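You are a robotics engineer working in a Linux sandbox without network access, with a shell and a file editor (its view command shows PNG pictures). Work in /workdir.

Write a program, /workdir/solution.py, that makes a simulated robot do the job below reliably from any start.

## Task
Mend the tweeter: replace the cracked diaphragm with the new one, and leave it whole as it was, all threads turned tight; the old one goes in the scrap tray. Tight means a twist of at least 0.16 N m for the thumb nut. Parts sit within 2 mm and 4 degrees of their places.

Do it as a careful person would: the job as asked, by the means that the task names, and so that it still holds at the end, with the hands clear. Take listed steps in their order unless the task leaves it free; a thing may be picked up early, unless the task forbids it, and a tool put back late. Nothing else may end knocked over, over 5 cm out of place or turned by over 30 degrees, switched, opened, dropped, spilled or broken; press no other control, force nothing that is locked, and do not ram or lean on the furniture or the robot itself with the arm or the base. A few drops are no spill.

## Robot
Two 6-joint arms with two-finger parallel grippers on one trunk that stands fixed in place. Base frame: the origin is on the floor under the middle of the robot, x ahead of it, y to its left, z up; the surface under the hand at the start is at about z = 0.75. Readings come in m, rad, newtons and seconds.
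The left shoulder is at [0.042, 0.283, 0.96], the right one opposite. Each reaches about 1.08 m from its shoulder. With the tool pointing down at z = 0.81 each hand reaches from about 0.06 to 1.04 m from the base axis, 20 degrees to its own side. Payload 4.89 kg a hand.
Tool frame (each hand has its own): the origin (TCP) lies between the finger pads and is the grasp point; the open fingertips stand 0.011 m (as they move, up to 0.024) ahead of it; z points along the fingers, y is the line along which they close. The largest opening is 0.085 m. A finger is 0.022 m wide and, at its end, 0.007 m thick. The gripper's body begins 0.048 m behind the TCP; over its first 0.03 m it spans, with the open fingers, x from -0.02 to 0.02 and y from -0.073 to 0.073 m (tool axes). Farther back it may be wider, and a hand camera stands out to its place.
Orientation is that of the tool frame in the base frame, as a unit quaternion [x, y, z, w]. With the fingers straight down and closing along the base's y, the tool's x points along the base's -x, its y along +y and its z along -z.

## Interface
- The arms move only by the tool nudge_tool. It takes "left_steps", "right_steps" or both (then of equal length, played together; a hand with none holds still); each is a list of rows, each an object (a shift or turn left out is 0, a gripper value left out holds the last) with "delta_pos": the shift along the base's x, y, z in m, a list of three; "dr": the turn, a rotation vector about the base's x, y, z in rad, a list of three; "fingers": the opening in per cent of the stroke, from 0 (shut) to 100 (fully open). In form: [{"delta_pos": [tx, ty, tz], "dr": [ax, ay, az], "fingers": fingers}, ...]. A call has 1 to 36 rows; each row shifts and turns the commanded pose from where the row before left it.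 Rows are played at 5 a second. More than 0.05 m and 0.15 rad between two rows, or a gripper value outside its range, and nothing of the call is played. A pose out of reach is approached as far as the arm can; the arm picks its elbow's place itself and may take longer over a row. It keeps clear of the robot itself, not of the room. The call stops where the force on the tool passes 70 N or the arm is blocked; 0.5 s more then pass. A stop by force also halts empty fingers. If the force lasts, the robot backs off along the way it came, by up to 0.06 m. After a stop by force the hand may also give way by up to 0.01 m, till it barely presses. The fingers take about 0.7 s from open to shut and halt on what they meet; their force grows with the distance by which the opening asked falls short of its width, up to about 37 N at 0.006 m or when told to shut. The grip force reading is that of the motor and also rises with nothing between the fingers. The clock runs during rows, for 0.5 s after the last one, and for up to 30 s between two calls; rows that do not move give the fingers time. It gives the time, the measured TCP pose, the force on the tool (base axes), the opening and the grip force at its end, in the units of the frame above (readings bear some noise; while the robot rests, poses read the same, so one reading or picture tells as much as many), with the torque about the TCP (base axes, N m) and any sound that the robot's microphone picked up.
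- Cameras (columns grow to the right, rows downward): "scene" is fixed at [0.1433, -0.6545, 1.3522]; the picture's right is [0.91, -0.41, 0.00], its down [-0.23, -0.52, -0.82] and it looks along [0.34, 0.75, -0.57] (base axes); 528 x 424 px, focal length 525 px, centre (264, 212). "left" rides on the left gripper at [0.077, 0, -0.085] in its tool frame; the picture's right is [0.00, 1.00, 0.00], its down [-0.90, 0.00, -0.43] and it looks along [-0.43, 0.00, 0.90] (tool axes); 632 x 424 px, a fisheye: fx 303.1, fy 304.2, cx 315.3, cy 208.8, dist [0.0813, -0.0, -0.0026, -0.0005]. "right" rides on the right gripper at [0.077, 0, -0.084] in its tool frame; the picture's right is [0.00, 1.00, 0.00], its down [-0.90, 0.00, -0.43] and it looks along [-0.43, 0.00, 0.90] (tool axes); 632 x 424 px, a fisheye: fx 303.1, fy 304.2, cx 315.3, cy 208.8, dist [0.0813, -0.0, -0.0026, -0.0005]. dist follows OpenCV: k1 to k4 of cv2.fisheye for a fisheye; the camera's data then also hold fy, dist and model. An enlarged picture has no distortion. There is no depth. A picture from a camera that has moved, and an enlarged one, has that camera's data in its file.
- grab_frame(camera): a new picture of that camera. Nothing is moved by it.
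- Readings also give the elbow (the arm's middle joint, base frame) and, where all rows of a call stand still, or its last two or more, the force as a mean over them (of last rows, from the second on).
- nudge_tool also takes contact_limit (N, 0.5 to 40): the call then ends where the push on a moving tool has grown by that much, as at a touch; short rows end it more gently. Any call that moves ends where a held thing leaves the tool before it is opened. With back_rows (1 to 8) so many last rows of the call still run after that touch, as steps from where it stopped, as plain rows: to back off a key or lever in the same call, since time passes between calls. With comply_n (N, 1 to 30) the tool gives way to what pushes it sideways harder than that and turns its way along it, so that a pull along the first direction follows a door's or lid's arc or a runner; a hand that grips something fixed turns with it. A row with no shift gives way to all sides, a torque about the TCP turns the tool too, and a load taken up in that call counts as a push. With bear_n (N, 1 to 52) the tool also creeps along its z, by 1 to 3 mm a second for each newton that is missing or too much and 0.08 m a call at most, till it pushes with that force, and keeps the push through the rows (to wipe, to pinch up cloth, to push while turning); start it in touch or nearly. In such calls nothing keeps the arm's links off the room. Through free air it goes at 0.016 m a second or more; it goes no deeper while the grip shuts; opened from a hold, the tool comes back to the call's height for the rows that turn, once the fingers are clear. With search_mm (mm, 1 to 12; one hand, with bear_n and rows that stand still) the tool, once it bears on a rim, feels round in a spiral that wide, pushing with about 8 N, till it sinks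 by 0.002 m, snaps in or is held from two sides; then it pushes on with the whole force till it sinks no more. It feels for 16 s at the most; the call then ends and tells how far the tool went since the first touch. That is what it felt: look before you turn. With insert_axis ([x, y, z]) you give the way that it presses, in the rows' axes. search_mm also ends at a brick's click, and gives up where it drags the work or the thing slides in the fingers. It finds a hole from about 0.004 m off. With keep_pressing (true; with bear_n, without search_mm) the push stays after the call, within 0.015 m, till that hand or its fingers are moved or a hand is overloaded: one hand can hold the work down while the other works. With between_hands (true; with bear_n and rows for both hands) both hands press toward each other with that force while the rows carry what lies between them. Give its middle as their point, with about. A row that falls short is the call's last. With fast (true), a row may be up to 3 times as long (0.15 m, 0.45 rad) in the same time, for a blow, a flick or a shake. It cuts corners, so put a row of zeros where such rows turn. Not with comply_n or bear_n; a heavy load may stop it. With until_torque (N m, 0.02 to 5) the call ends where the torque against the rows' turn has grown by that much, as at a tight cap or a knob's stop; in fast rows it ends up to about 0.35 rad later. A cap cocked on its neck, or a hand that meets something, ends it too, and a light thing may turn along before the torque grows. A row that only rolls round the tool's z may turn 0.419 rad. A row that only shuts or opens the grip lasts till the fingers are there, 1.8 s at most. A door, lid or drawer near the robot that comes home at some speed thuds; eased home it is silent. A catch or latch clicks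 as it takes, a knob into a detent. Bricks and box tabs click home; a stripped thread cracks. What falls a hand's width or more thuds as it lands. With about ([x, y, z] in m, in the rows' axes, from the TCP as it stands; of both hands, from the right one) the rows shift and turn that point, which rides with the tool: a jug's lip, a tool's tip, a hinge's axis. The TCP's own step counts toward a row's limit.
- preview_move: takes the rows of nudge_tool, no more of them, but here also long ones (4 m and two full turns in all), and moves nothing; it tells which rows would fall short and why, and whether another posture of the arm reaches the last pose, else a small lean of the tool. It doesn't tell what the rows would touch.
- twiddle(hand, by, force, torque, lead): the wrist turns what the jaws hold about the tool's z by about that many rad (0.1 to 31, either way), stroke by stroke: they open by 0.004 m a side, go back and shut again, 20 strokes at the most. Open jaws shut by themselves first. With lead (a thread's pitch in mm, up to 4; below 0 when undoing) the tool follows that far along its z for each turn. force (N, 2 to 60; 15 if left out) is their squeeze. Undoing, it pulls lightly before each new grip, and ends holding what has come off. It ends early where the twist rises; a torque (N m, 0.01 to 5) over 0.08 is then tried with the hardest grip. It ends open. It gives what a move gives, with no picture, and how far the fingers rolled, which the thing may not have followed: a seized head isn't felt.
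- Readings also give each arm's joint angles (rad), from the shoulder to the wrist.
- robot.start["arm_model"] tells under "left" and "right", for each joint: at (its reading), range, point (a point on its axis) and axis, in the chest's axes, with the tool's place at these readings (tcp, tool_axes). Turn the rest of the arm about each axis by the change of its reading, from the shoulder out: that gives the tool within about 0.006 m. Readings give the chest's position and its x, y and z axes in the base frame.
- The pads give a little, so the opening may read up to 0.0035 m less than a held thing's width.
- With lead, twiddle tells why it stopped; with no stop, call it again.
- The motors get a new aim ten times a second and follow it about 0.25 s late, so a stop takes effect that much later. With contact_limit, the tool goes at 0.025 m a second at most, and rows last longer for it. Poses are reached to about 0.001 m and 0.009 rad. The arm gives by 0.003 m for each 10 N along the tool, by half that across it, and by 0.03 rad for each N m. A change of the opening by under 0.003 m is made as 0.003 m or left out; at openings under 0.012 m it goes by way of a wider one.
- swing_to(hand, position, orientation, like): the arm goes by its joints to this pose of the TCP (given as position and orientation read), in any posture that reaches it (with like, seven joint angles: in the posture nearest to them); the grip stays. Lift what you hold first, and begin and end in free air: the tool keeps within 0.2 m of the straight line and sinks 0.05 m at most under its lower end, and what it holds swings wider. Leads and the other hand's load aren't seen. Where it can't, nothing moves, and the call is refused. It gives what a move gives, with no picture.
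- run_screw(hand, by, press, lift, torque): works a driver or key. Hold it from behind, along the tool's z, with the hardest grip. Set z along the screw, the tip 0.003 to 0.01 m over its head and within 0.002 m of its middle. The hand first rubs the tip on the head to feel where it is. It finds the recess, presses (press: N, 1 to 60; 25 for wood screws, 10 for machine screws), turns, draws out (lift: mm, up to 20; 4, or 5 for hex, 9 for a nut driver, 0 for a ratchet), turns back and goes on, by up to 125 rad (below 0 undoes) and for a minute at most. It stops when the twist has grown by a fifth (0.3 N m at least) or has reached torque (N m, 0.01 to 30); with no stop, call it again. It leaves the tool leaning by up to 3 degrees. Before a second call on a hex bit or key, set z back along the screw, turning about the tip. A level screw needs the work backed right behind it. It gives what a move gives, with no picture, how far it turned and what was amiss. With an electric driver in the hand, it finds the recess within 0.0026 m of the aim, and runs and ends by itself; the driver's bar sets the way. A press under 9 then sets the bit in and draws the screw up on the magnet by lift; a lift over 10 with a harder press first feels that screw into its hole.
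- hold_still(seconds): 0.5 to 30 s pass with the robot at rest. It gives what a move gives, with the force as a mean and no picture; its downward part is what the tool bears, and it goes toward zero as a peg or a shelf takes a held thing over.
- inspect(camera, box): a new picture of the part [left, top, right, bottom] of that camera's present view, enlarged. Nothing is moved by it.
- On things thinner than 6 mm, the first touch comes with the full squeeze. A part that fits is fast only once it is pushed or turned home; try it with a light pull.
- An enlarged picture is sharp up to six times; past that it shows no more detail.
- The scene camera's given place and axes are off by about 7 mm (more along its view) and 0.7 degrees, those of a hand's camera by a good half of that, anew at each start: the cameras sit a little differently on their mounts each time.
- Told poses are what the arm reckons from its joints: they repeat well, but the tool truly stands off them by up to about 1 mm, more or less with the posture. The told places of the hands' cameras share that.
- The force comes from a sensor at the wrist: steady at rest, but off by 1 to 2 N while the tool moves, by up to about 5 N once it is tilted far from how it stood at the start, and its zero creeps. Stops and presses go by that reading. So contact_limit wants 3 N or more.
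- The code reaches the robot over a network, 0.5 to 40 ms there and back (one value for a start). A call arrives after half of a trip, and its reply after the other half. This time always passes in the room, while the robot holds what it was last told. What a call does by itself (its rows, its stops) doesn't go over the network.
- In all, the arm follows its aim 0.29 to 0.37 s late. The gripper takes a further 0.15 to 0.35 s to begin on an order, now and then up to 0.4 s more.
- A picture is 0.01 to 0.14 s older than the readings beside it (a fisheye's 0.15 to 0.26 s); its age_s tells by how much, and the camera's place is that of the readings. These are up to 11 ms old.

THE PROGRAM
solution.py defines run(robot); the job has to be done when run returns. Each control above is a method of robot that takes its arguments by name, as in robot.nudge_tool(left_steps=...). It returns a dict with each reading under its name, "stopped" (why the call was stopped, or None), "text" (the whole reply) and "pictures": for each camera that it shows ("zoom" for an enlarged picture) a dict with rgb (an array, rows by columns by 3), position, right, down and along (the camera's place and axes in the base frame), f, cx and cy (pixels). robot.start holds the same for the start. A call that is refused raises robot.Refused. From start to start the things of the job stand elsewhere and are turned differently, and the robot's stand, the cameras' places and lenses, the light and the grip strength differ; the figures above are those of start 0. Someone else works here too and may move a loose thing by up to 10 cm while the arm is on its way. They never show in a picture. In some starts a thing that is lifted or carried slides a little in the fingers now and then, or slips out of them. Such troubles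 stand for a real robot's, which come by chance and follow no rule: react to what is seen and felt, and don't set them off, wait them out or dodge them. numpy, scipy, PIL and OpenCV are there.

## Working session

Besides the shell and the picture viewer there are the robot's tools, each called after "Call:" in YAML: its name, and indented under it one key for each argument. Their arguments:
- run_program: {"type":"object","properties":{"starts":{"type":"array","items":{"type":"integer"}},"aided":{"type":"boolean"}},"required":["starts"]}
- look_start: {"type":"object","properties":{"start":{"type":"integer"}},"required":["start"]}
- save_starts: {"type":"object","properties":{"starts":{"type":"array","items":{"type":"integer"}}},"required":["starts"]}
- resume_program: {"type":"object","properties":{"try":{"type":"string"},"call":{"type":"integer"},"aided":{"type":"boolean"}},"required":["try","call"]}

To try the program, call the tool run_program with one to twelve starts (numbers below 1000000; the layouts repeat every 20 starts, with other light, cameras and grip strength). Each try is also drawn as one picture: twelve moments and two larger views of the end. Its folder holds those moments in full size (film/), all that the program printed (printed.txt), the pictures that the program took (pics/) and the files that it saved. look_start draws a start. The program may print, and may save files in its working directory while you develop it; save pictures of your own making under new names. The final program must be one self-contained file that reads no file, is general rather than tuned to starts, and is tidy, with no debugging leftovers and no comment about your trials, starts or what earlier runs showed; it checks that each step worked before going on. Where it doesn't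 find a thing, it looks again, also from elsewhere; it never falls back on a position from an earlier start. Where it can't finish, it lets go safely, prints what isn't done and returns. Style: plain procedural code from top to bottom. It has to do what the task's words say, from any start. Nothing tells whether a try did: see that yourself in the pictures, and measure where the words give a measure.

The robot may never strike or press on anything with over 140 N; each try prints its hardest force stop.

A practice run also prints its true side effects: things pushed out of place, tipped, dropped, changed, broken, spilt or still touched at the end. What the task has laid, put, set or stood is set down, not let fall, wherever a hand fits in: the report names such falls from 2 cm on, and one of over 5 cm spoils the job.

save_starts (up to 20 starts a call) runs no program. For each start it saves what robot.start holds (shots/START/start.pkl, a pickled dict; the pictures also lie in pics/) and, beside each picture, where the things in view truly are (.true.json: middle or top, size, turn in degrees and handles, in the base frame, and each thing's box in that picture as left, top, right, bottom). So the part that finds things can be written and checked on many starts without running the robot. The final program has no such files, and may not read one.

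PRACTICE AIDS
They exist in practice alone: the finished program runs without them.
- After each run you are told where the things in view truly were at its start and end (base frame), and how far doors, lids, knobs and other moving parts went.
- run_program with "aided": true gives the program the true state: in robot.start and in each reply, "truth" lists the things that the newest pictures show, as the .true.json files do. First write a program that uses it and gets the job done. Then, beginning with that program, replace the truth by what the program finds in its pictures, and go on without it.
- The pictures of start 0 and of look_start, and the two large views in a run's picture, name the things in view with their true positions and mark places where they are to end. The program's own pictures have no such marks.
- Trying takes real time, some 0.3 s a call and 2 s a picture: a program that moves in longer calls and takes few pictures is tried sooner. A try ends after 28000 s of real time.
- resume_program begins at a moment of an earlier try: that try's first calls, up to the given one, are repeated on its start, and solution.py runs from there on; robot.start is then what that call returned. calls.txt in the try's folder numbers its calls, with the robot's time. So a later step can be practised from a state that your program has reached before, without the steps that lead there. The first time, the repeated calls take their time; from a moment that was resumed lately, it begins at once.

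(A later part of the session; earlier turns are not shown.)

```bash
cd /workdir/runs/003_start5; ls -R . | head -80; cat calls.txt; cut -c1-600 printed.txt | head -120
```

```text
.:
a0.pkl
a0.png
a1.pkl
a1.png
a1z.pkl
a1z.png
a2.pkl
a2.png
a2z.pkl
a2z.png
a3.pkl
a3.png
a3z0.pkl
a3z0.png
a3z1.pkl
a3z1.png
calls.txt
film
film.png
pics
printed.txt
solution.py
z0.pkl
z0.png
z1.pkl
z1.png
z2.pkl
z2.png
z3.pkl
z3.png
z4.pkl
z4.png
z5.pkl
z5.png
z6.pkl
z6.png

./film:
00_0s.png
01_0s.png
02_5s.png
03_5s.png
04_5s.png
05_5s.png
06_10s.png
07_10s.png
08_10s.png
09_10s.png
10_11s.png
11_11s.png

./pics:
000_left.json
000_left.png
000_right.json
000_right.png
000_scene.json
000_scene.png
001_zoom.json
001_zoom.png
002_zoom.json
002_zoom.png
003_zoom.json
003_zoom.png
004_zoom.json
004_zoom.png
005_zoom.json
005_zoom.png
006_zoom.json
006_zoom.png
007_zoom.json
007_zoom.png
010_left.json
010_left.png
012_left.json
012_left.png
013_zoom.json
013_zoom.png
017_left.json
1 0.0 s inspect
2 0.1 s inspect
3 0.1 s inspect
4 0.1 s inspect
5 0.1 s inspect
6 0.2 s inspect
7 0.2 s inspect
8 1.6 s nudge_tool
9 3.8 s nudge_tool
10 3.8 s grab_frame
11 5.0 s nudge_tool
12 5.0 s grab_frame
13 5.0 s inspect
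14 6.4 s nudge_tool
15 7.4 s nudge_tool
16 7.4 s grab_frame
17 7.5 s inspect
18 8.9 s nudge_tool
19 10.4 s nudge_tool
20 10.5 s grab_frame
21 10.5 s inspect
22 10.5 s inspect
[{"name": "new diaphragm", "centre": [0.437, 0.002, 0.768], "size": [0.05, 0.05, 0.017], "yaw": -90.0, "tilt": 0, "foot_top_z": [0.76, 0.777]}, {"name": "tweeter cover", "centre": [0.392, 0.13, 0.822], "size": [0.1, 0.1, 0.049], "yaw": -90.0, "tilt": 0, "foot_top_z": [0.798, 0.847]}, {"name": "thumb
10.56 times; it has an f, cx and cy of its own dict_keys(['stopped', 'text', '10.56 times; it has an f, cx and cy of its own', 'truth', 'pictures']) {'position': array([-0.0073, -0.5238,  1.3479]), 'right': array([ 0.7401, -0.6725,  0.    ]), 'down': array([-0.3574, -0.3933, -0.8471]), 'along': array([ 0.5697,  0.6269, -0.5314]), 'f': 5557.9, 'cx': 464.6, 'cy': -506.1, 'age_s': 0.121} (424, 528, 3)
t: 1.6
left_position: [0.5002, 0.3305, 1.0793]
left_orientation: [0.0, 1.0, 0.0, 0.002]
left_contact_force: [-0.2, -0.7, 0.3]
left_wrist_torque: [0.11, -0.04, -0.01]
left_finger_gap: 0.0852
left_gripper_force: 0.0
left_joint angles: [-0.103, -0.141, 0.0, 1.864, 1.728, 1.571, -0.103]
left_elbow: [0.0009, 0.4071, 1.3808]
right_position: [0.5442, -0.1357, 1.095]
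right_orientation: [0.001, 1.0, 0.001, 0.001]
right_contact_force: [-0.1, 0.2, 0.2]
right_wrist_torque: [-0.02, -0.03, 0.0]
right_finger_gap: 0.0852
right_gripper_force: 0.0
right_joint angles: [0.29, 0.131, 0.0, 1.553, 1.686, 1.569, 0.291]
right_elbow: [0.1109, -0.398, 1.381]
left joints allow a turn about the tool's z of: [2.967, -3.142]
chest position: [0.0002, 0.0, 0.9602]
chest axes: [[1.0, 0.0001, -0.0002], [-0.0001, 1.0, -0.0001], [0.0002, 0.0001, 1.0]]
t: 3.8
left_position: [0.3596, 0.1301, 1.0009]
left_orientation: [0.0, 1.0, 0.002, -0.002]
left_contact_force: [-0.3, -0.5, 0.7]
left_wrist_torque: [0.07, -0.04, -0.01]
left_finger_gap: 0.0852
left_gripper_force: 0.0
left_joint angles: [0.442, -0.171, 0.0, 2.094, 1.92, 1.573, 0.443]
left_elbow: [-0.0079, 0.444, 1.379]
right_position: [0.5439, -0.1359, 1.0951]
right_orientation: [0.001, 1.0, 0.001, 0.001]
right_contact_force: [-0.1, -0.1, 0.2]
right_wrist_torque: [0.01, -0.03, 0.01]
right_finger_gap: 0.0852
right_gripper_force: 0.0
right_joint angles: [0.29, 0.129, 0.0, 1.555, 1.686, 1.571, 0.291]
right_elbow: [0.1109, -0.398, 1.381]
left joints allow a turn about the tool's z of: [3.491, -2.618]
chest position: [0.0001, -0.0001, 0.9602]
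chest axes: [[1.0, 0.0, 0.0], [0.0, 1.0, 0.0], [0.0, 0.0, 1.0]]
dict_keys(['stopped', 'text', 't', 'left_position', 'left_orientation', 'left_contact_force', 'left_wrist_torque', 'left_finger_gap', 'left_gripper_force', 'left_joint angles', 'left_elbow', 'right_position', 'right_orientation', 'right_contact_force', 'right_wrist_torque', 'right_finger_gap', 'right_gripper_force', 'right_joint angles', 'right_elbow', "left joints allow a turn about the tool's z of", 'chest position', 'chest axes', 'truth', 'pictures']) dict_keys([])
t: 5.0
left_position: [0.3603, 0.1298, 0.9201]
left_orientation: [0.0, 1.0, -0.001, -0.001]
left_contact_force: [-0.3, -0.9, -0.3]
left_wrist_torque: [0.13, -0.05, 0.0]
left_finger_gap: 0.0852
left_gripper_force: 0.0
left_joint angles: [0.44, -0.065, 0.0, 2.238, 2.173, 1.567, 0.442]
left_elbow: [0.0321, 0.4249, 1.384]
right_position: [0.5439, -0.1357, 1.0952]
right_orientation: [0.001, 1.0, 0.001, 0.001]
right_contact_force: [0.1, 0.1, 0.2]
right_wrist_torque: [-0.01, 0.02, 0.0]
right_finger_gap: 0.0852
right_gripper_force: 0.1
right_joint angles: [0.29, 0.129, 0.0, 1.553, 1.686, 1.571, 0.291]
right_elbow: [0.1109, -0.398, 1.381]
left joints allow a turn about the tool's z of: [3.491, -2.618]
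chest position: [0.0, 0.0, 0.9602]
chest axes: [[1.0, 0.0, 0.0001], [0.0, 1.0, 0.0], [-0.0001, 0.0, 1.0]]
{'position': array([0.2837, 0.1295, 1.005 ]), 'right': array([-0.0011,  1.    , -0.003 ]), 'down': array([0.903 , 0.0023, 0.4297]), 'along': array([ 0.4297, -0.0022, -0.903 ]), 'f': 899.3, 'cx': 316.8, 'cy': 278.6, 'age_s': 0.181} (632, 632, 3)
t: 6.4
left_position: [0.3592, 0.0021, 0.92]
left_orientation: [0.0, 1.0, 0.0, 0.0]
left_contact_force: [-1.2, 0.2, 0.0]
left_wrist_torque: [-0.02, -0.15, -0.01]
left_finger_gap: 0.0852
left_gripper_force: 0.1
left_joint angles: [0.686, 0.166, 0.0, 1.991, 2.157, 1.571, 0.686]
left_elbow: [0.1099, 0.3699, 1.379]
right_position: [0.5439, -0.1353, 1.0952]
right_orientation: [0.001, 1.0, 0.0, 0.001]
right_contact_force: [0.5, 0.1, 0.1]
right_wrist_torque: [0.0, 0.07, -0.01]
right_finger_gap: 0.0852
right_gripper_force: 0.1
right_joint angles: [0.29, 0.131, 0.0, 1.553, 1.686, 1.571, 0.291]
right_elbow: [0.111, -0.3969, 1.3812]
left joints allow a turn about the tool's z of: [3.665, -2.269]
chest position: [0.0001, 0.0001, 0.9602]
chest axes: [[1.0, 0.0, 0.0001], [0.0, 1.0, -0.0001], [-0.0001, 0.0001, 1.0]]
t: 7.4
left_position: [0.3809, 0.0024, 0.8601]
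left_orientation: [0.0, 1.0, -0.001, -0.001]
left_contact_force: [-0.2, -1.1, 0.1]
left_wrist_torque: [0.16, -0.02, 0.0]
left_finger_gap: 0.0852
left_gripper_force: 0.0
left_joint angles: [0.656, 0.288, 0.0, 2.026, 2.314, 1.567, 0.658]
left_elbow: [0.151, 0.3409, 1.367]
right_position: [0.5438, -0.1354, 1.0954]
right_orientation: [0.001, 1.0, 0.001, 0.001]
right_contact_force: [-0.4, 0.1, 0.2]
right_wrist_torque: [-0.02, -0.07, -0.01]
right_finger_gap: 0.0852
right_gripper_force: 0.0
right_joint angles: [0.29, 0.131, 0.0, 1.553, 1.686, 1.571, 0.291]
right_elbow: [0.111, -0.3969, 1.3812]
left joints allow a turn about the tool's z of: [3.665, -2.269]
chest position: [-0.0001, 0.0001, 0.9602]
chest axes: [[1.0, 0.0, 0.0002], [0.0, 1.0, -0.0001], [-0.0002, 0.0001, 1.0]]
t: 8.9
left_position: [0.3797, 0.0025, 0.9993]
left_orientation: [0.0, 1.0, 0.0, 0.005]
left_contact_force: [-0.3, -0.8, -0.2]
left_wrist_torque: [0.12, -0.04, -0.01]
left_finger_gap: 0.0852
left_gripper_force: 0.1
left_joint angles: [0.663, 0.098, 0.0, 1.845, 1.951, 1.576, 0.663]
left_elbow: [0.0878, 0.3891, 1.3829]
right_position: [0.5442, -0.1355, 1.0951]
right_orientation: [0.001, 1.0, 0.001, 0.001]
right_contact_force: [-0.1, 0.0, -0.1]
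right_wrist_torque: [0.0, -0.02, 0.0]
right_finger_gap: 0.0852
right_gripper_force: 0.1
right_joint angles: [0.29, 0.131, 0.0, 1.553, 1.686, 1.571, 0.291]
```

```bash
cd /workdir; cat > mont.py <<'E'
import sys,cv2,numpy as np
def mont(out,files,cols=3,h=None,gamma=1.0):
    ims=[cv2.imread(f) for f in files]
    if h: ims=[cv2.resize(i,(int(i.shape[1]*h/i.shape[0]),h),interpolation=cv2.INTER_AREA if i.shape[0]>h else cv2.INTER_CUBIC) for i in ims]
    H=max(i.shape[0] for i in ims);W=max(i.shape[1] for i in ims)
    rows=(len(ims)+cols-1)//cols
    M=np.zeros((rows*H,cols*W,3),np.uint8)
    for k,i in enumerate(ims):
        if gamma!=1: i=(255*(i/255.)**gamma).astype(np.uint8)
        i=i.copy()
        cv2.putText(i,'/'.join(files[k].split('/')[-2:])[-34:],(3,14),cv2.FONT_HERSHEY_SIMPLEX,0.45,(0,255,255),1)
        M[k//cols*H:k//cols*H+i.shape[0],k%cols*W:k%cols*W+i.shape[1]]=i
    cv2.imwrite(out,M)
if __name__=='__main__':
    a=sys.argv
    mont(a[1],a[5:],int(a[2]),int(a[3]) or None,float(a[4]))
E
cd runs/003_start5; python3 ../../mont.py ../../pics/m.png 3 0 0.8 z1.png z2.png z3.png z4.png z5.png z6.png;  python3 ../../mont.py ../../pics/m2.png 3 0 0.7 a0.png a1.png a2.png a1z.png a2z.png a3z1.png
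```

```text
(no output)
```

View /workdir/pics/m.png

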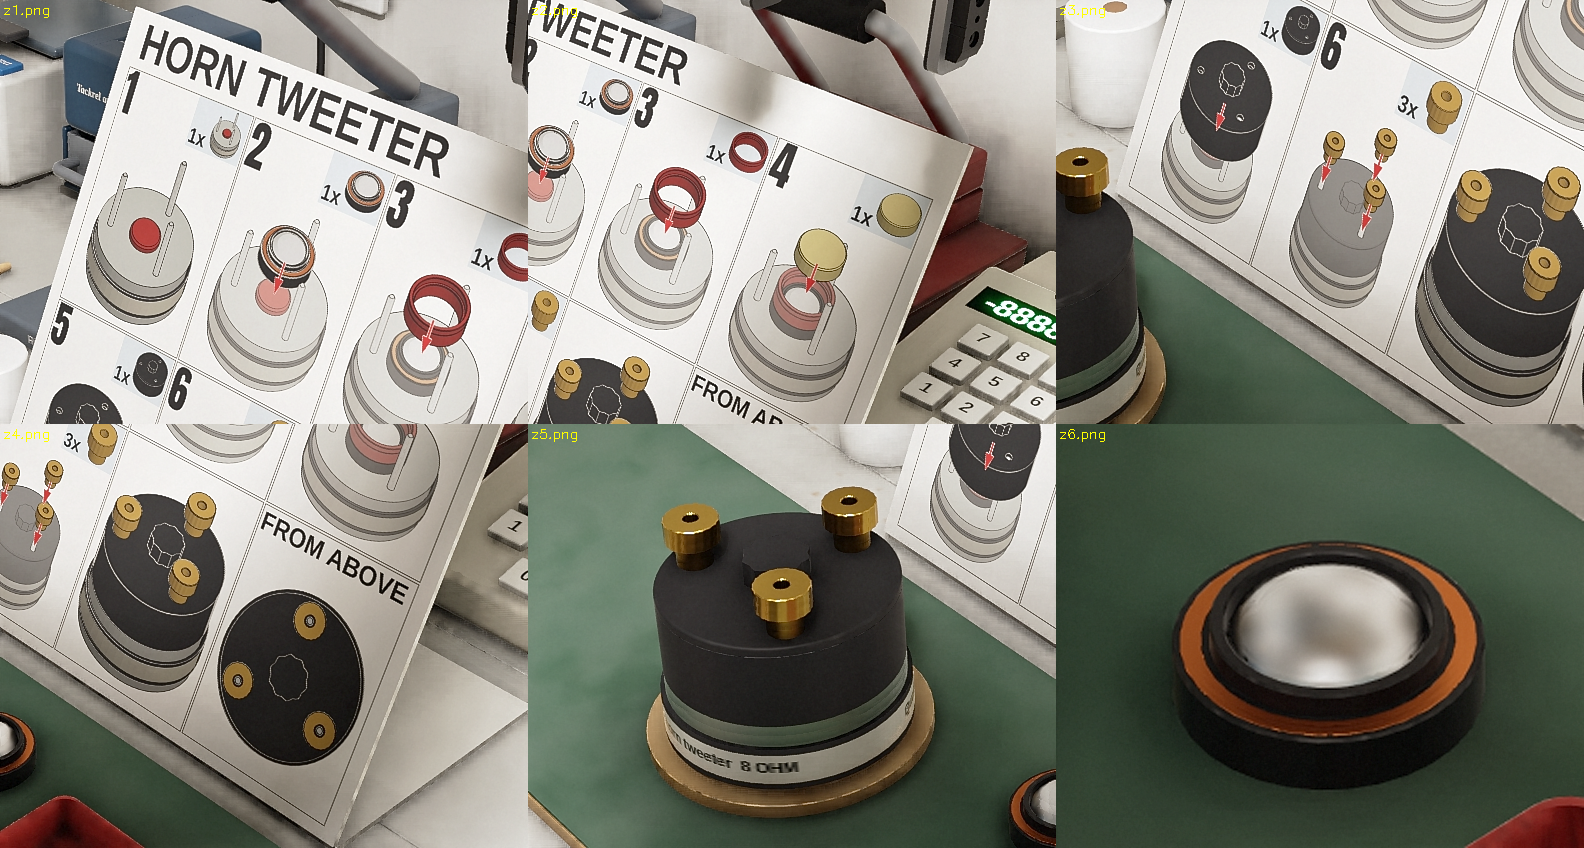

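View /workdir/pics/m2.png

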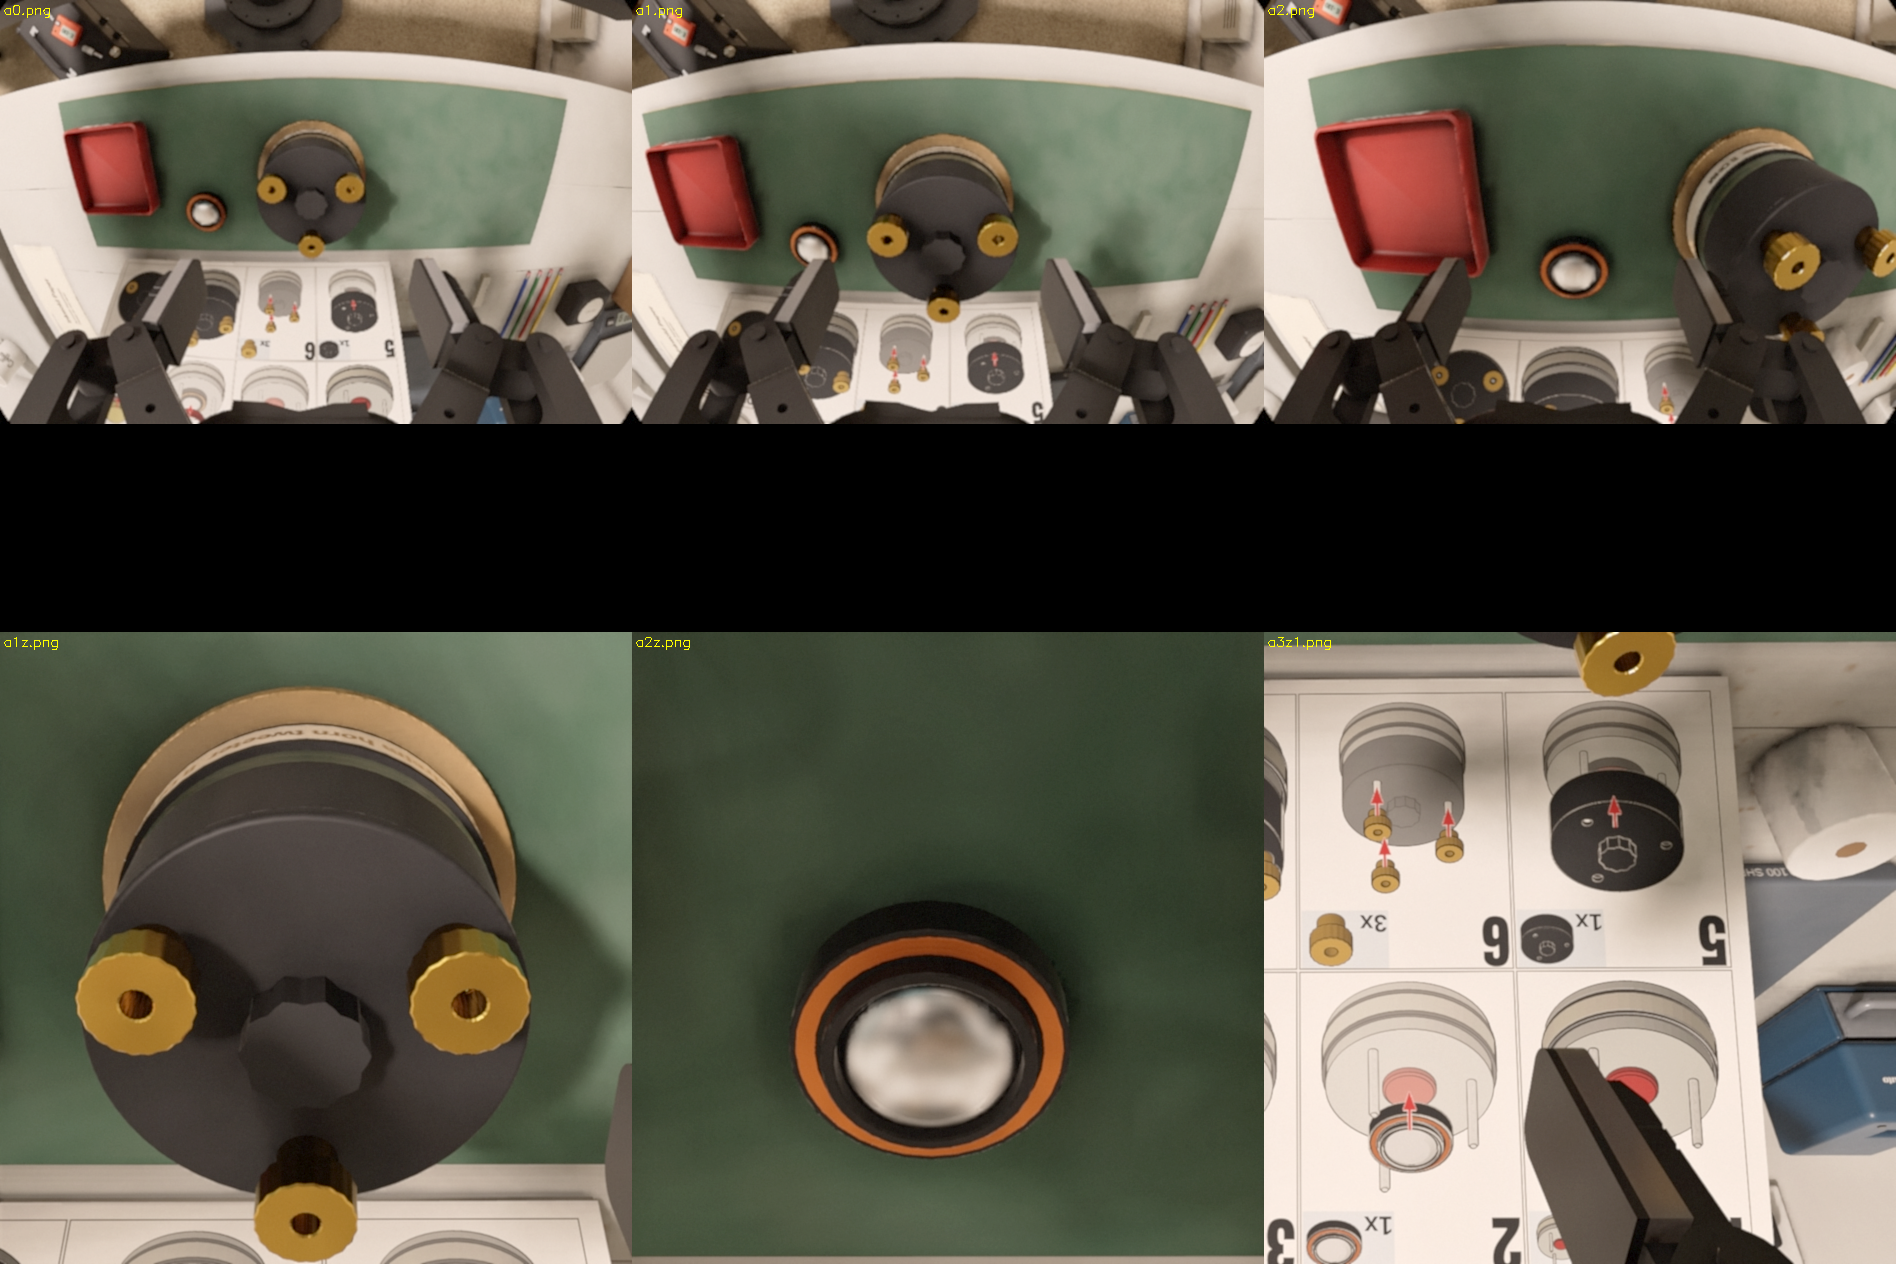

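```bash
mkdir -p /workdir/dev; cd /workdir/dev; cat > lib.py <<'E'
import numpy as np, cv2, json, pickle
from scipy.spatial.transform import Rotation as Rot
np.set_printoptions(precision=4, suppress=True, linewidth=160)
DOWN = Rot.from_quat([0, 1, 0, 0])
S = {}
STD = ('t:', 'left_', 'right_', 'chest', 'left joints', 'right joints')
def yaw(a): return Rot.from_rotvec([0, 0, np.radians(a)]) * DOWN
def init(robot):
    S['robot'] = robot; S['r'] = robot.start
    if 'left_position' not in robot.start:
        S['r'] = robot.hold_still(seconds=0.5)
def note(r, tag='', hand='left'):
    S['r'] = r
    rv = (Rot.from_quat(r[hand + '_orientation']) * DOWN.inv()).as_rotvec()
    ex = [l for l in r['text'].split('\n') if not l.startswith(STD)]
    print(f"{tag:10s} t={r['t']} p={np.array(r[hand+'_position'])} rv={np.degrees(rv).round(2)} F={r[hand+'_contact_force']} T={r[hand+'_wrist_torque']} gap={r[hand+'_finger_gap']} g={r[hand+'_gripper_force']} stop={r['stopped']}", ex if ex else '')
    return r
def pos(hand='left'): return np.array(S['r'][hand + '_position'])
def rot(hand='left'): return Rot.from_quat(S['r'][hand + '_orientation'])
def rows(rs, hand='left', tag='rows', **kw):
    return note(S['robot'].nudge_tool(**{hand + '_steps': rs}, **kw), tag, hand)
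def go(p, R=None, fingers=None, hand='left', step=0.04, tail=0, tag='go', **kw):
    d = np.array(p) - pos(hand)
    rv = (R * rot(hand).inv()).as_rotvec() if R is not None else np.zeros(3)
    n = int(max(1, np.ceil(np.linalg.norm(d) / step), np.ceil(np.linalg.norm(rv) / 0.14)))
    rs = [dict(delta_pos=list(d / n), dr=list(rv / n)) for _ in range(n)] + [dict(delta_pos=[0, 0, 0]) for _ in range(tail)]
    if fingers is not None:
        for x in rs: x['fingers'] = fingers / 0.085 * 100
    return rows(rs, hand, tag, **kw)
def by(d, **kw): return go(pos(kw.get('hand', 'left')) + np.array(d), **kw)
def grip(w, hand='left'): return rows([dict(fingers=w / 0.085 * 100)], hand, 'grip')
def shot(name, cam='left', box=None):
    if box is None: r = S['robot'].grab_frame(camera=cam); p = r['pictures'][cam]
    else: r = S['robot'].inspect(camera=cam, box=box); p = r['pictures']['zoom']
    p['tcp'] = pos(); p['quat'] = rot().as_quat(); p['truth'] = r.get('truth'); p['gap'] = S['r']['left_finger_gap']
    cv2.imwrite(name + '.png', p['rgb'][:, :, ::-1]); pickle.dump(p, open(name + '.pkl', 'wb'))
    S['truth'] = r.get('truth')
    return p
def truth(tr=None):
    for t in (tr or S.get('truth') or S['r'].get('truth') or []):
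        if 'centre' in t and any(k in t['name'] for k in ['diaph', 'tweeter', 'nut', 'ring', 'felt', 'pad', 'spacer', 'damp']) and 'leaf' not in t['name']:
            print('     ', t['name'], t['centre'], t.get('size'), 'yaw', t.get('yaw'), 'tilt', t.get('tilt'), t.get('foot_top_z'))
def scene_box(name, P, half=35):
    p = S['robot'].start['pictures'].get('scene') if 'scene' in S['robot'].start.get('pictures', {}) else S.get('scene') or S['robot'].grab_frame(camera='scene')['pictures']['scene']
    S['scene'] = p
    d = np.array(P) - p['position']; z = d @ p['along']
    u = p['cx'] + p['f'] * (d @ p['right']) / z; v = p['cy'] + p['f'] * (d @ p['down']) / z
    return shot(name, 'scene', [int(u - half * 1.25), int(v - half), int(u + half * 1.25), int(v + half)])
E
cat > mk.sh <<'E'
#!/bin/bash
cat /workdir/dev/lib.py /workdir/dev/$1 > /workdir/solution.py
E
chmod +x mk.sh
cat > e1.py <<'E'
def run(robot):
    init(robot)
    go([0.40, -0.40, 1.12], DOWN, hand='right')
    go([0.392, 0.30, 1.0], DOWN)
    print('--- command base test')
    for i in range(3): rows([dict(delta_pos=[0, 0, 0])])
    for i in range(6): rows([dict(delta_pos=[0.0003, 0, 0])])
    for i in range(4): rows([dict(delta_pos=[0, 0.0003, 0])])
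    for i in range(3): go([0.392, 0.30, 1.0], DOWN)
    note(robot.hold_still(seconds=1))
    print('--- tips')
    for w in [0.085, 0.06, 0.045, 0.03, 0.022, 0.0]:
        go([0.392, 0.30, 0.795], DOWN, fingers=w, tail=3)
        go([0.392, 0.30, 0.76], DOWN, step=0.001, contact_limit=4)
        note(robot.hold_still(seconds=0.5))
    go([0.392, 0.30, 0.92], DOWN, fingers=0.034)
    go([0.374, 0.162, 0.92], DOWN)
    shot('n0', box=[215, 170, 415, 370])
    go([0.374, 0.162, 0.871], DOWN)
    go([0.374, 0.162, 0.871], DOWN)
    shot('n1', box=[215, 170, 415, 370]); scene_box('s1', [0.374, 0.162, 0.86])
    r = note(robot.twiddle(hand='left', by=-6.28, force=30, lead=-1.0), 'twiddle')
    shot('n2', box=[215, 170, 415, 370]); truth(); scene_box('s2', [0.374, 0.162, 0.86])
    print(r['text'])
E
./mk.sh e1.py
```

```text
(no output)
```

Call:
run_program:
  starts: [5]
  aided: true

```text
start 5: the program ran to its end; ended at 98 s after 47 calls; force stops 0; side effects: none; picture: runs/004_start5/film.png
truly, at the start (base frame, m): new diaphragm middle [0.437, 0.002, 0.768], turned -90.0 degrees; tweeter cover middle [0.392, 0.13, 0.822], turned -90.0 degrees; thumb nut middle [0.429, 0.13, 0.846], turned -90.0 degrees; thumb nut middle [0.374, 0.162, 0.846], turned -90.0 degrees; thumb nut middle [0.374, 0.098, 0.846], turned -90.0 degrees; scrap tray top [0.377, -0.115, 0.764], turned -90.0 degrees; heavy stapler lever middle [0.837, 0.335, 0.954], turned to -0.0 degrees (shut 0.0, open 32.0); paper roll middle [0.575, 0.305, 0.778], turned 180.0 degrees; tweeter leaflet middle [0.596, 0.043, 0.881], turned -90.0 degrees; staple strip middle [0.58, 0.39, 0.755], turned -90.0 degrees; pencil middle [0.64, 0.475, 0.753], turned -90.0 degrees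; adding machine total key middle [0.729, -0.129, 0.781], slid to -0.0 (shut 0.0, open 0.003); hole punch lever middle [0.879, 0.114, 0.929], turned to -0.0 degrees (shut 0.0, open 34.0); adding machine zero key middle [0.729, -0.101, 0.781], slid to -0.0 (shut 0.0, open 0.003); pencil middle [0.64, 0.499, 0.753], turned -90.0 degrees; scrap tray middle [0.377, -0.115, 0.772], turned -90.0 degrees
truly, at the end (base frame, m): new diaphragm middle [0.437, 0.002, 0.768], turned -90.0 degrees; tweeter cover middle [0.392, 0.13, 0.822], turned -90.0 degrees; thumb nut middle [0.429, 0.13, 0.846], turned -90.0 degrees; thumb nut middle [0.374, 0.162, 0.847], turned -90.0 degrees; thumb nut middle [0.374, 0.098, 0.846], turned -90.0 degrees; scrap tray top [0.377, -0.115, 0.764], turned -90.0 degrees; tweeter magnet middle [0.392, 0.13, 0.804], turned -90.0 degrees; repair work board middle [0.392, 0.13, 0.758], turned -90.0 degrees; tweeter leaflet middle [0.596, 0.043, 0.881], turned -90.0 degrees; paper roll middle [0.575, 0.305, 0.778], turned 180.0 degrees; scrap tray middle [0.377, -0.115, 0.772], turned -90.0 degrees; staple strip middle [0.58, 0.39, 0.755], turned -90.0 degrees; pencil middle [0.64, 0.475, 0.753], turned -90.0 degrees; letter middle [0.618, -0.35, 0.752], turned -178.0 degrees; letter middle [0.618, -0.35, 0.751], turned 180.0 degrees; pencil middle [0.64, 0.499, 0.753], turned -90.0 degrees
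truly, parts that move: heavy stapler lever turns from 0 (shut) to 32 (open) degrees: -0 at the start, -0 to -0 on the way, -0 at the end; adding machine total key slides from 0 (shut) to 3 (open) mm: -0 at the start, -0 to -0 on the way, -0 at the end; hole punch lever turns from 0 (shut) to 34 (open) degrees: -0 at the start, -0 to -0 on the way, -0 at the end; adding machine zero key slides from 0 (shut) to 3 (open) mm: -0 at the start, -0 to -0 on the way, -0 at the end; heavy stapler staple magazine slides from 0 (shut) to 85 (open) mm: 0 at the start, 0 to 0 on the way, 0 at the end
ed; the commanded pose now lies on the row's line, as far along as the tool got ["stopped in row 13 (left hand): the force on the tool changed by as much as was asked; the commanded pose now lies on the row's line, as far along as the tool got"]
           t=56.6 p=[0.3918 0.3003 0.7841] rv=[-0.46  0.    0.  ] F=[-0.6, -1.5, 0.8] T=[0.22, -0.06, 0.02] gap=0.0 g=27.5 stop=None 
go         t=58.0 p=[0.3921 0.2999 0.9197] rv=[0.23 0.   0.  ] F=[0.7, -0.5, -0.3] T=[0.09, 0.08, -0.01] gap=0.034 g=0.1 stop=None 
go         t=59.4 p=[0.3742 0.1614 0.9205] rv=[0.46 0.   0.  ] F=[-0.5, -0.9, -0.4] T=[0.13, -0.06, -0.02] gap=0.034 g=0.0 stop=None 
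go         t=60.4 p=[0.3742 0.1627 0.8711] rv=[-0.46  0.11  0.  ] F=[0.0, -0.9, -0.4] T=[0.14, -0.01, 0.0] gap=0.034 g=0.2 stop=None 
go         t=61.2 p=[0.3743 0.1611 0.8705] rv=[0.23 0.   0.  ] F=[-0.2, -0.3, 0.1] T=[0.07, 0.01, 0.0] gap=0.034 g=0.1 stop=None 
twiddle    t=97.9 p=[0.3731 0.1622 0.8726] rv=[-0.11 -0.34 -0.23] F=[-0.6, -1.1, -0.8] T=[0.17, -0.07, -0.01] gap=0.0348 g=0.0 stop=None ['fingers rolled: -6.283', 'strokes: 4']
      new diaphragm [0.437, 0.002, 0.768] [0.05, 0.05, 0.017] yaw -90.0 tilt 0 [0.76, 0.777]
      tweeter cover [0.392, 0.13, 0.822] [0.1, 0.1, 0.049] yaw -90.0 tilt 0 [0.798, 0.847]
      thumb nut [0.429, 0.13, 0.846] [0.023, 0.023, 0.021] yaw -90.0 tilt 0 [0.836, 0.857]
      thumb nut [0.374, 0.162, 0.847] [0.023, 0.023, 0.021] yaw -90.0 tilt 0 [0.837, 0.858]
      thumb nut [0.374, 0.098, 0.846] [0.023, 0.023, 0.021] yaw -90.0 tilt 0 [0.836, 0.857]
      tweeter magnet [0.392, 0.13, 0.804] [0.104, 0.104, 0.088] yaw -90.0 tilt 0 [0.76, 0.848]
t: 97.9
left_position: [0.3731, 0.1622, 0.8726]
left_orientation: [0.002, 1.0, -0.001, 0.003]
left_contact_force: [-0.6, -1.1, -0.8]
left_mean force: [-0.71, -1.22, -0.55]
left_wrist_torque: [0.17, -0.07, -0.01]
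left_finger_gap: 0.0348
left_gripper_force: 0.0
left_joint angles: [0.353, -0.003, 0.0, 2.339, 2.339, 1.571, 0.347]
left_elbow: [0.0561, 0.4141, 1.385]
right_position: [0.4, -0.3994, 1.1198]
right_orientation: [0.001, 1.0, 0.001, 0.001]
right_contact_force: [0.3, 0.1, -0.4]
right_mean force: [0.26, 0.13, -0.3]
right_wrist_torque: [0.0, 0.03, 0.0]
right_finger_gap: 0.0852
right_gripper_force: 0.1
right_joint angles: [-0.346, -0.435, 0.0, 1.963, 1.531, 1.569, -0.344]
right_elbow: [-0.1058, -0.3531, 1.3459]
chest position: [0.0001, 0.0, 0.9602]
chest axes: [[1.0, 0.0, 0.0], [0.0, 1.0, 0.0], [0.0, 0.0, 1.0]]
fingers rolled: -6.283
strokes: 4
```

```bash
cd /workdir/runs/004_start5; cut -c1-190 printed.txt | head -45;  python3 ../../mont.py ../../pics/m.png 3 0 0.7 n0.png n1.png n2.png s1.png s2.png
```

```text
go         t=2.2 p=[ 0.3998 -0.3997  1.1194] rv=[ 0.34 -0.23 -0.11] F=[0.2, 0.4, -0.1] T=[-0.06, 0.03, -0.01] gap=0.0852 g=0.1 stop=None 
go         t=4.2 p=[0.3916 0.3007 1.0004] rv=[ 0.   -0.23  0.  ] F=[-0.3, -0.9, -0.8] T=[0.14, -0.04, -0.01] gap=0.0852 g=0.0 stop=None 
--- command base test
rows       t=5.0 p=[0.3919 0.3007 1.0004] rv=[0. 0. 0.] F=[-0.3, -0.9, -0.2] T=[0.14, -0.03, 0.0] gap=0.0852 g=0.0 stop=None 
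rows       t=5.8 p=[0.392  0.3007 1.0005] rv=[0. 0. 0.] F=[-0.3, -0.7, -0.4] T=[0.12, -0.03, -0.01] gap=0.0852 g=0.0 stop=None 
rows       t=6.5 p=[0.392  0.3007 1.0005] rv=[0. 0. 0.] F=[-0.5, -0.7, -0.3] T=[0.12, -0.07, -0.01] gap=0.0852 g=0.1 stop=None 
rows       t=7.3 p=[0.392  0.3007 1.0005] rv=[0. 0. 0.] F=[-0.2, -0.7, -0.1] T=[0.11, -0.02, 0.0] gap=0.0852 g=0.0 stop=None 
rows       t=8.1 p=[0.392  0.3007 1.0005] rv=[0. 0. 0.] F=[-0.5, -0.5, -0.2] T=[0.09, -0.05, -0.01] gap=0.0852 g=0.0 stop=None 
rows       t=8.9 p=[0.3926 0.3002 1.0003] rv=[0. 0. 0.] F=[-0.1, -0.7, -0.1] T=[0.1, -0.01, 0.0] gap=0.0852 g=0.0 stop=None 
rows       t=9.7 p=[0.3926 0.3002 1.0004] rv=[0. 0. 0.] F=[0.0, -0.6, -0.3] T=[0.1, 0.02, 0.0] gap=0.0852 g=0.1 stop=None 
rows       t=10.4 p=[0.3926 0.3002 1.0004] rv=[0. 0. 0.] F=[-0.3, -0.6, -0.5] T=[0.09, -0.03, -0.01] gap=0.0852 g=0.0 stop=None 
rows       t=11.2 p=[0.3932 0.3008 1.0005] rv=[0. 0. 0.] F=[0.0, -1.4, -0.3] T=[0.2, 0.03, 0.0] gap=0.0852 g=0.1 stop=None 
rows       t=12.0 p=[0.3932 0.3008 1.0005] rv=[0. 0. 0.] F=[-0.2, -1.0, -0.4] T=[0.14, -0.02, 0.0] gap=0.0852 g=0.0 stop=None 
rows       t=12.8 p=[0.3932 0.3008 1.0005] rv=[0. 0. 0.] F=[-0.1, -1.1, 0.0] T=[0.16, 0.0, 0.0] gap=0.0852 g=0.1 stop=None 
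rows       t=13.6 p=[0.3932 0.3008 1.0005] rv=[0. 0. 0.] F=[-0.2, -0.8, -0.1] T=[0.11, -0.01, 0.0] gap=0.0852 g=0.0 stop=None 
rows       t=14.4 p=[0.3941 0.3016 1.0004] rv=[0. 0. 0.] F=[0.0, -1.3, -0.2] T=[0.17, 0.02, 0.0] gap=0.0852 g=0.2 stop=None 
go         t=15.2 p=[0.3913 0.3    0.9999] rv=[ 0.   -0.11  0.  ] F=[0.1, -1.0, 0.3] T=[0.15, 0.03, 0.0] gap=0.0852 g=0.1 stop=None 
go         t=15.9 p=[0.3921 0.2993 0.9994] rv=[0. 0. 0.] F=[0.1, -0.7, 0.6] T=[0.11, 0.03, -0.01] gap=0.0852 g=0.2 stop=None 
go         t=16.7 p=[0.392  0.3009 1.0007] rv=[ 0.   -0.11  0.  ] F=[-0.3, -1.0, 0.0] T=[0.15, -0.03, -0.01] gap=0.0852 g=0.1 stop=None 
           t=18.2 p=[0.392  0.3009 1.0006] rv=[0. 0. 0.] F=[-0.5, -0.9, 0.1] T=[0.14, -0.07, -0.01] gap=0.0852 g=0.0 stop=None 
--- tips
go         t=20.6 p=[0.3919 0.2993 0.795 ] rv=[0.   0.23 0.  ] F=[-0.8, -0.4, 0.8] T=[0.07, -0.11, 0.0] gap=0.0852 g=0.0 stop=None 
go         t=26.4 p=[0.3919 0.2994 0.771 ] rv=[0.   0.23 0.  ] F=[0.2, -0.8, 0.3] T=[0.12, 0.01, 0.0] gap=0.0852 g=0.0 stop=stopped in row 26 (left hand): the force on the tool changed by as
           t=27.4 p=[0.3919 0.2994 0.771 ] rv=[0.   0.23 0.  ] F=[0.1, -0.7, 0.4] T=[0.13, 0.02, 0.0] gap=0.0852 g=0.1 stop=None 
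go         t=28.8 p=[0.3918 0.2998 0.7946] rv=[ 0.11 -0.46  0.  ] F=[0.1, -0.6, -0.4] T=[0.09, 0.01, -0.02] gap=0.0604 g=0.1 stop=None 
go         t=32.9 p=[0.3918 0.2999 0.7788] rv=[ 0.   -0.46  0.  ] F=[-0.5, -0.3, 0.2] T=[0.05, -0.08, -0.01] gap=0.0604 g=0.0 stop=stopped in row 18 (left hand): the force on the tool change
           t=33.9 p=[0.3918 0.2999 0.7788] rv=[ 0.11 -0.46  0.  ] F=[-0.6, -0.5, 0.2] T=[0.09, -0.08, 0.0] gap=0.0604 g=0.1 stop=None 
go         t=35.3 p=[0.3922 0.3    0.7955] rv=[0.   0.23 0.  ] F=[-0.3, -1.1, 0.4] T=[0.18, -0.04, -0.01] gap=0.0452 g=0.0 stop=None 
go         t=38.9 p=[0.3924 0.3001 0.7819] rv=[0.   0.23 0.  ] F=[-0.5, -0.3, 0.4] T=[0.06, -0.09, 0.0] gap=0.0452 g=0.0 stop=stopped in row 15 (left hand): the force on the tool changed by 
           t=39.9 p=[0.3924 0.3001 0.7819] rv=[0.   0.23 0.  ] F=[-0.8, -0.2, 0.1] T=[0.03, -0.08, 0.01] gap=0.0452 g=0.1 stop=None 
go         t=41.3 p=[0.3922 0.3    0.7946] rv=[0.   0.23 0.  ] F=[0.4, -0.9, -0.6] T=[0.15, 0.06, -0.02] gap=0.0304 g=0.1 stop=None 
go         t=44.5 p=[0.3921 0.2995 0.7837] rv=[-0.34 -0.11  0.  ] F=[-0.3, -0.5, 0.3] T=[0.07, -0.03, 0.0] gap=0.0304 g=0.1 stop=stopped in row 14 (left hand): the force on the tool changed 
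           t=45.5 p=[0.3921 0.2995 0.7837] rv=[-0.34 -0.11  0.  ] F=[-0.9, -0.5, 0.6] T=[0.07, -0.09, 0.01] gap=0.0304 g=0.1 stop=None 
go         t=46.9 p=[0.3915 0.3003 0.7949] rv=[ 0.46 -0.11  0.  ] F=[-0.6, -0.6, -0.1] T=[0.09, -0.07, -0.01] gap=0.0224 g=0.2 stop=None 
go         t=50.0 p=[0.3915 0.3003 0.7842] rv=[ 0.46 -0.11  0.  ] F=[0.1, -0.4, -0.3] T=[0.06, 0.0, 0.01] gap=0.0224 g=0.1 stop=stopped in row 13 (left hand): the force on the tool changed b
           t=51.0 p=[0.3916 0.3003 0.7842] rv=[ 0.46 -0.11  0.  ] F=[0.0, -0.6, -0.3] T=[0.09, 0.0, 0.01] gap=0.0224 g=0.1 stop=None 
go         t=52.4 p=[0.3921 0.3005 0.7946] rv=[-0.46  0.    0.  ] F=[-0.6, -0.8, -1.0] T=[0.13, -0.09, 0.0] gap=0.0 g=27.6 stop=None 
go         t=55.6 p=[0.3918 0.3003 0.7841] rv=[-0.46  0.    0.  ] F=[-0.2, -1.4, 0.5] T=[0.19, -0.05, 0.0] gap=0.0 g=27.1 stop=stopped in row 13 (left hand): the force on the tool changed by
           t=56.6 p=[0.3918 0.3003 0.7841] rv=[-0.46  0.    0.  ] F=[-0.6, -1.5, 0.8] T=[0.22, -0.06, 0.02] gap=0.0 g=27.5 stop=None 
go         t=58.0 p=[0.3921 0.2999 0.9197] rv=[0.23 0.   0.  ] F=[0.7, -0.5, -0.3] T=[0.09, 0.08, -0.01] gap=0.034 g=0.1 stop=None 
go         t=59.4 p=[0.3742 0.1614 0.9205] rv=[0.46 0.   0.  ] F=[-0.5, -0.9, -0.4] T=[0.13, -0.06, -0.02] gap=0.034 g=0.0 stop=None 
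go         t=60.4 p=[0.3742 0.1627 0.8711] rv=[-0.46  0.11  0.  ] F=[0.0, -0.9, -0.4] T=[0.14, -0.01, 0.0] gap=0.034 g=0.2 stop=None 
go         t=61.2 p=[0.3743 0.1611 0.8705] rv=[0.23 0.   0.  ] F=[-0.2, -0.3, 0.1] T=[0.07, 0.01, 0.0] gap=0.034 g=0.1 stop=None 
twiddle    t=97.9 p=[0.3731 0.1622 0.8726] rv=[-0.11 -0.34 -0.23] F=[-0.6, -1.1, -0.8] T=[0.17, -0.07, -0.01] gap=0.0348 g=0.0 stop=None ['fingers rolled: -6.283', 'strokes: 4']
      new diaphragm [0.437, 0.002, 0.768] [0.05, 0.05, 0.017] yaw -90.0 tilt 0 [0.76, 0.777]
```

View /workdir/pics/m.png

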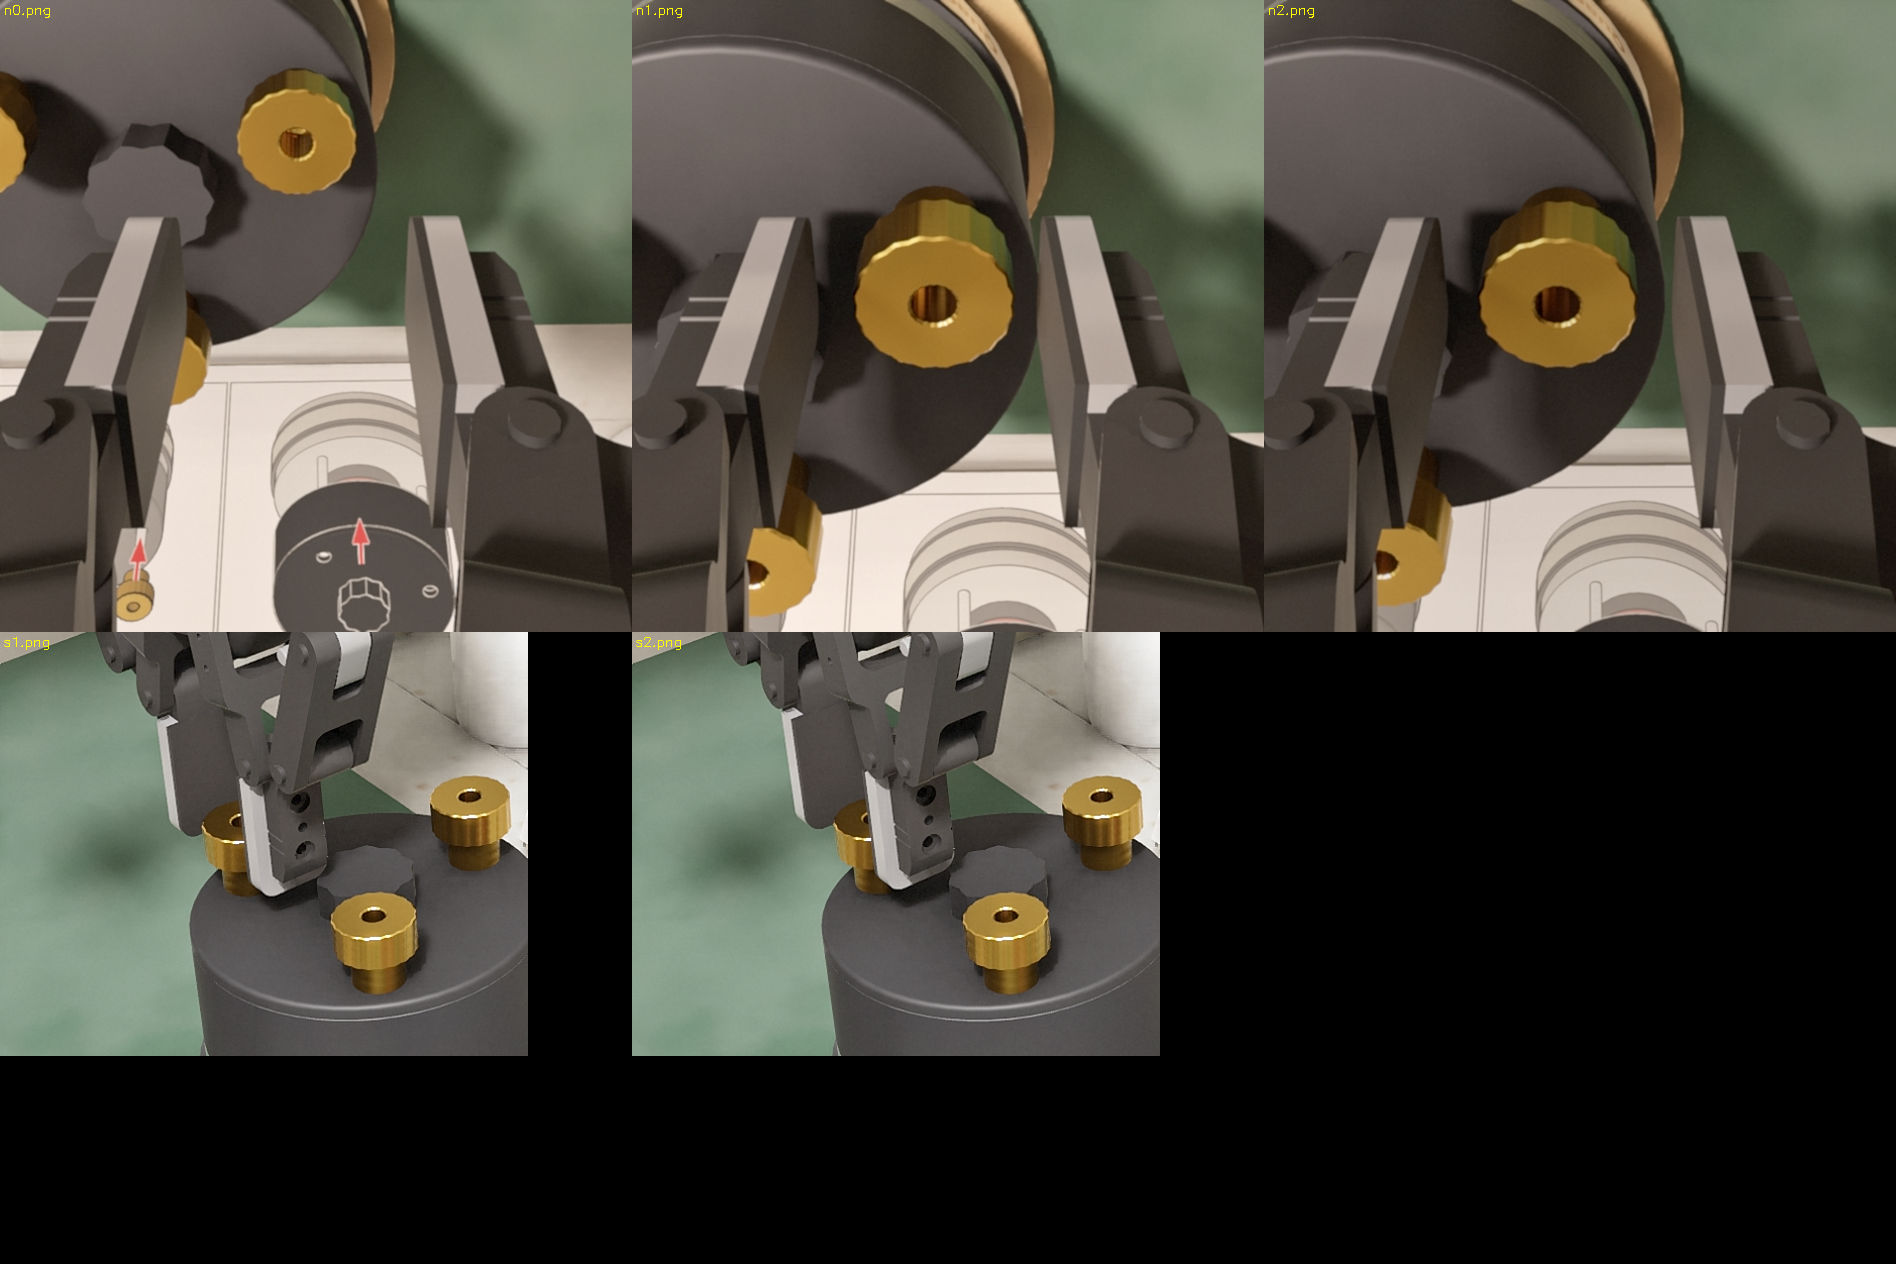

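```bash
cd /workdir/dev; python3 - <<'E'
s=open('lib.py').read()
s=s.replace('''    d = np.array(p) - pos(hand)
    rv = (R * rot(hand).inv()).as_rotvec() if R is not None else np.zeros(3)
''','''    if hand + 'c' not in S: sync(hand)
    pc, Rc = S[hand + 'c']
    d = np.array(p) - pc
    rv = (R * Rc.inv()).as_rotvec() if R is not None else np.zeros(3)
''').replace('''    return rows(rs, hand, tag, **kw)
def by(d, **kw): return go(pos(kw.get('hand', 'left')) + np.array(d), **kw)
''','''    r = rows(rs, hand, tag, **kw)
    S[hand + 'c'] = (np.array(p, float), R if R is not None else Rc)
    if r['stopped']: S[hand + 'c'] = (np.array([p[0], p[1], pos(hand)[2]]), S[hand + 'c'][1])
    return r
def sync(hand='left'): S[hand + 'c'] = (pos(hand), rot(hand))
def by(d, **kw):
    if 'leftc' not in S: sync()
    return go(S['leftc'][0] + np.array(d), **kw)
def tw(**kw):
    r = note(S['robot'].twiddle(hand='left', **kw), 'twiddle'); sync(); return r
def hold(s=0.6):
    r = note(S['robot'].hold_still(seconds=s), 'hold'); print('        mean', r.get('left_mean force')); return r
''').replace("stop={r['stopped']}","stop={str(r['stopped'])[:110]}").replace("ex if ex else ''","[e[:200] for e in ex if e != r['stopped']] if ex else ''")
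open('lib.py','w').write(s)
E
cat > e2.py <<'E'
def run(robot):
    init(robot)
    B = [215, 170, 415, 370]
    for i in range(4):
        r = tw(by=-31, force=20, lead=-1.0)
        shot(f'n{i}', box=B); truth()
        if r['left_finger_gap'] < 0.026: break
    by([0, 0, 0.02], step=0.004)
    shot('up', box=B); truth(); scene_box('s1', [0.374, 0.162, 0.86])
E
./mk.sh e2.py; tail -3 ../runs/004_start5/calls.txt
```

```text
45 97.9 s twiddle
46 97.9 s inspect
47 98.0 s inspect
```

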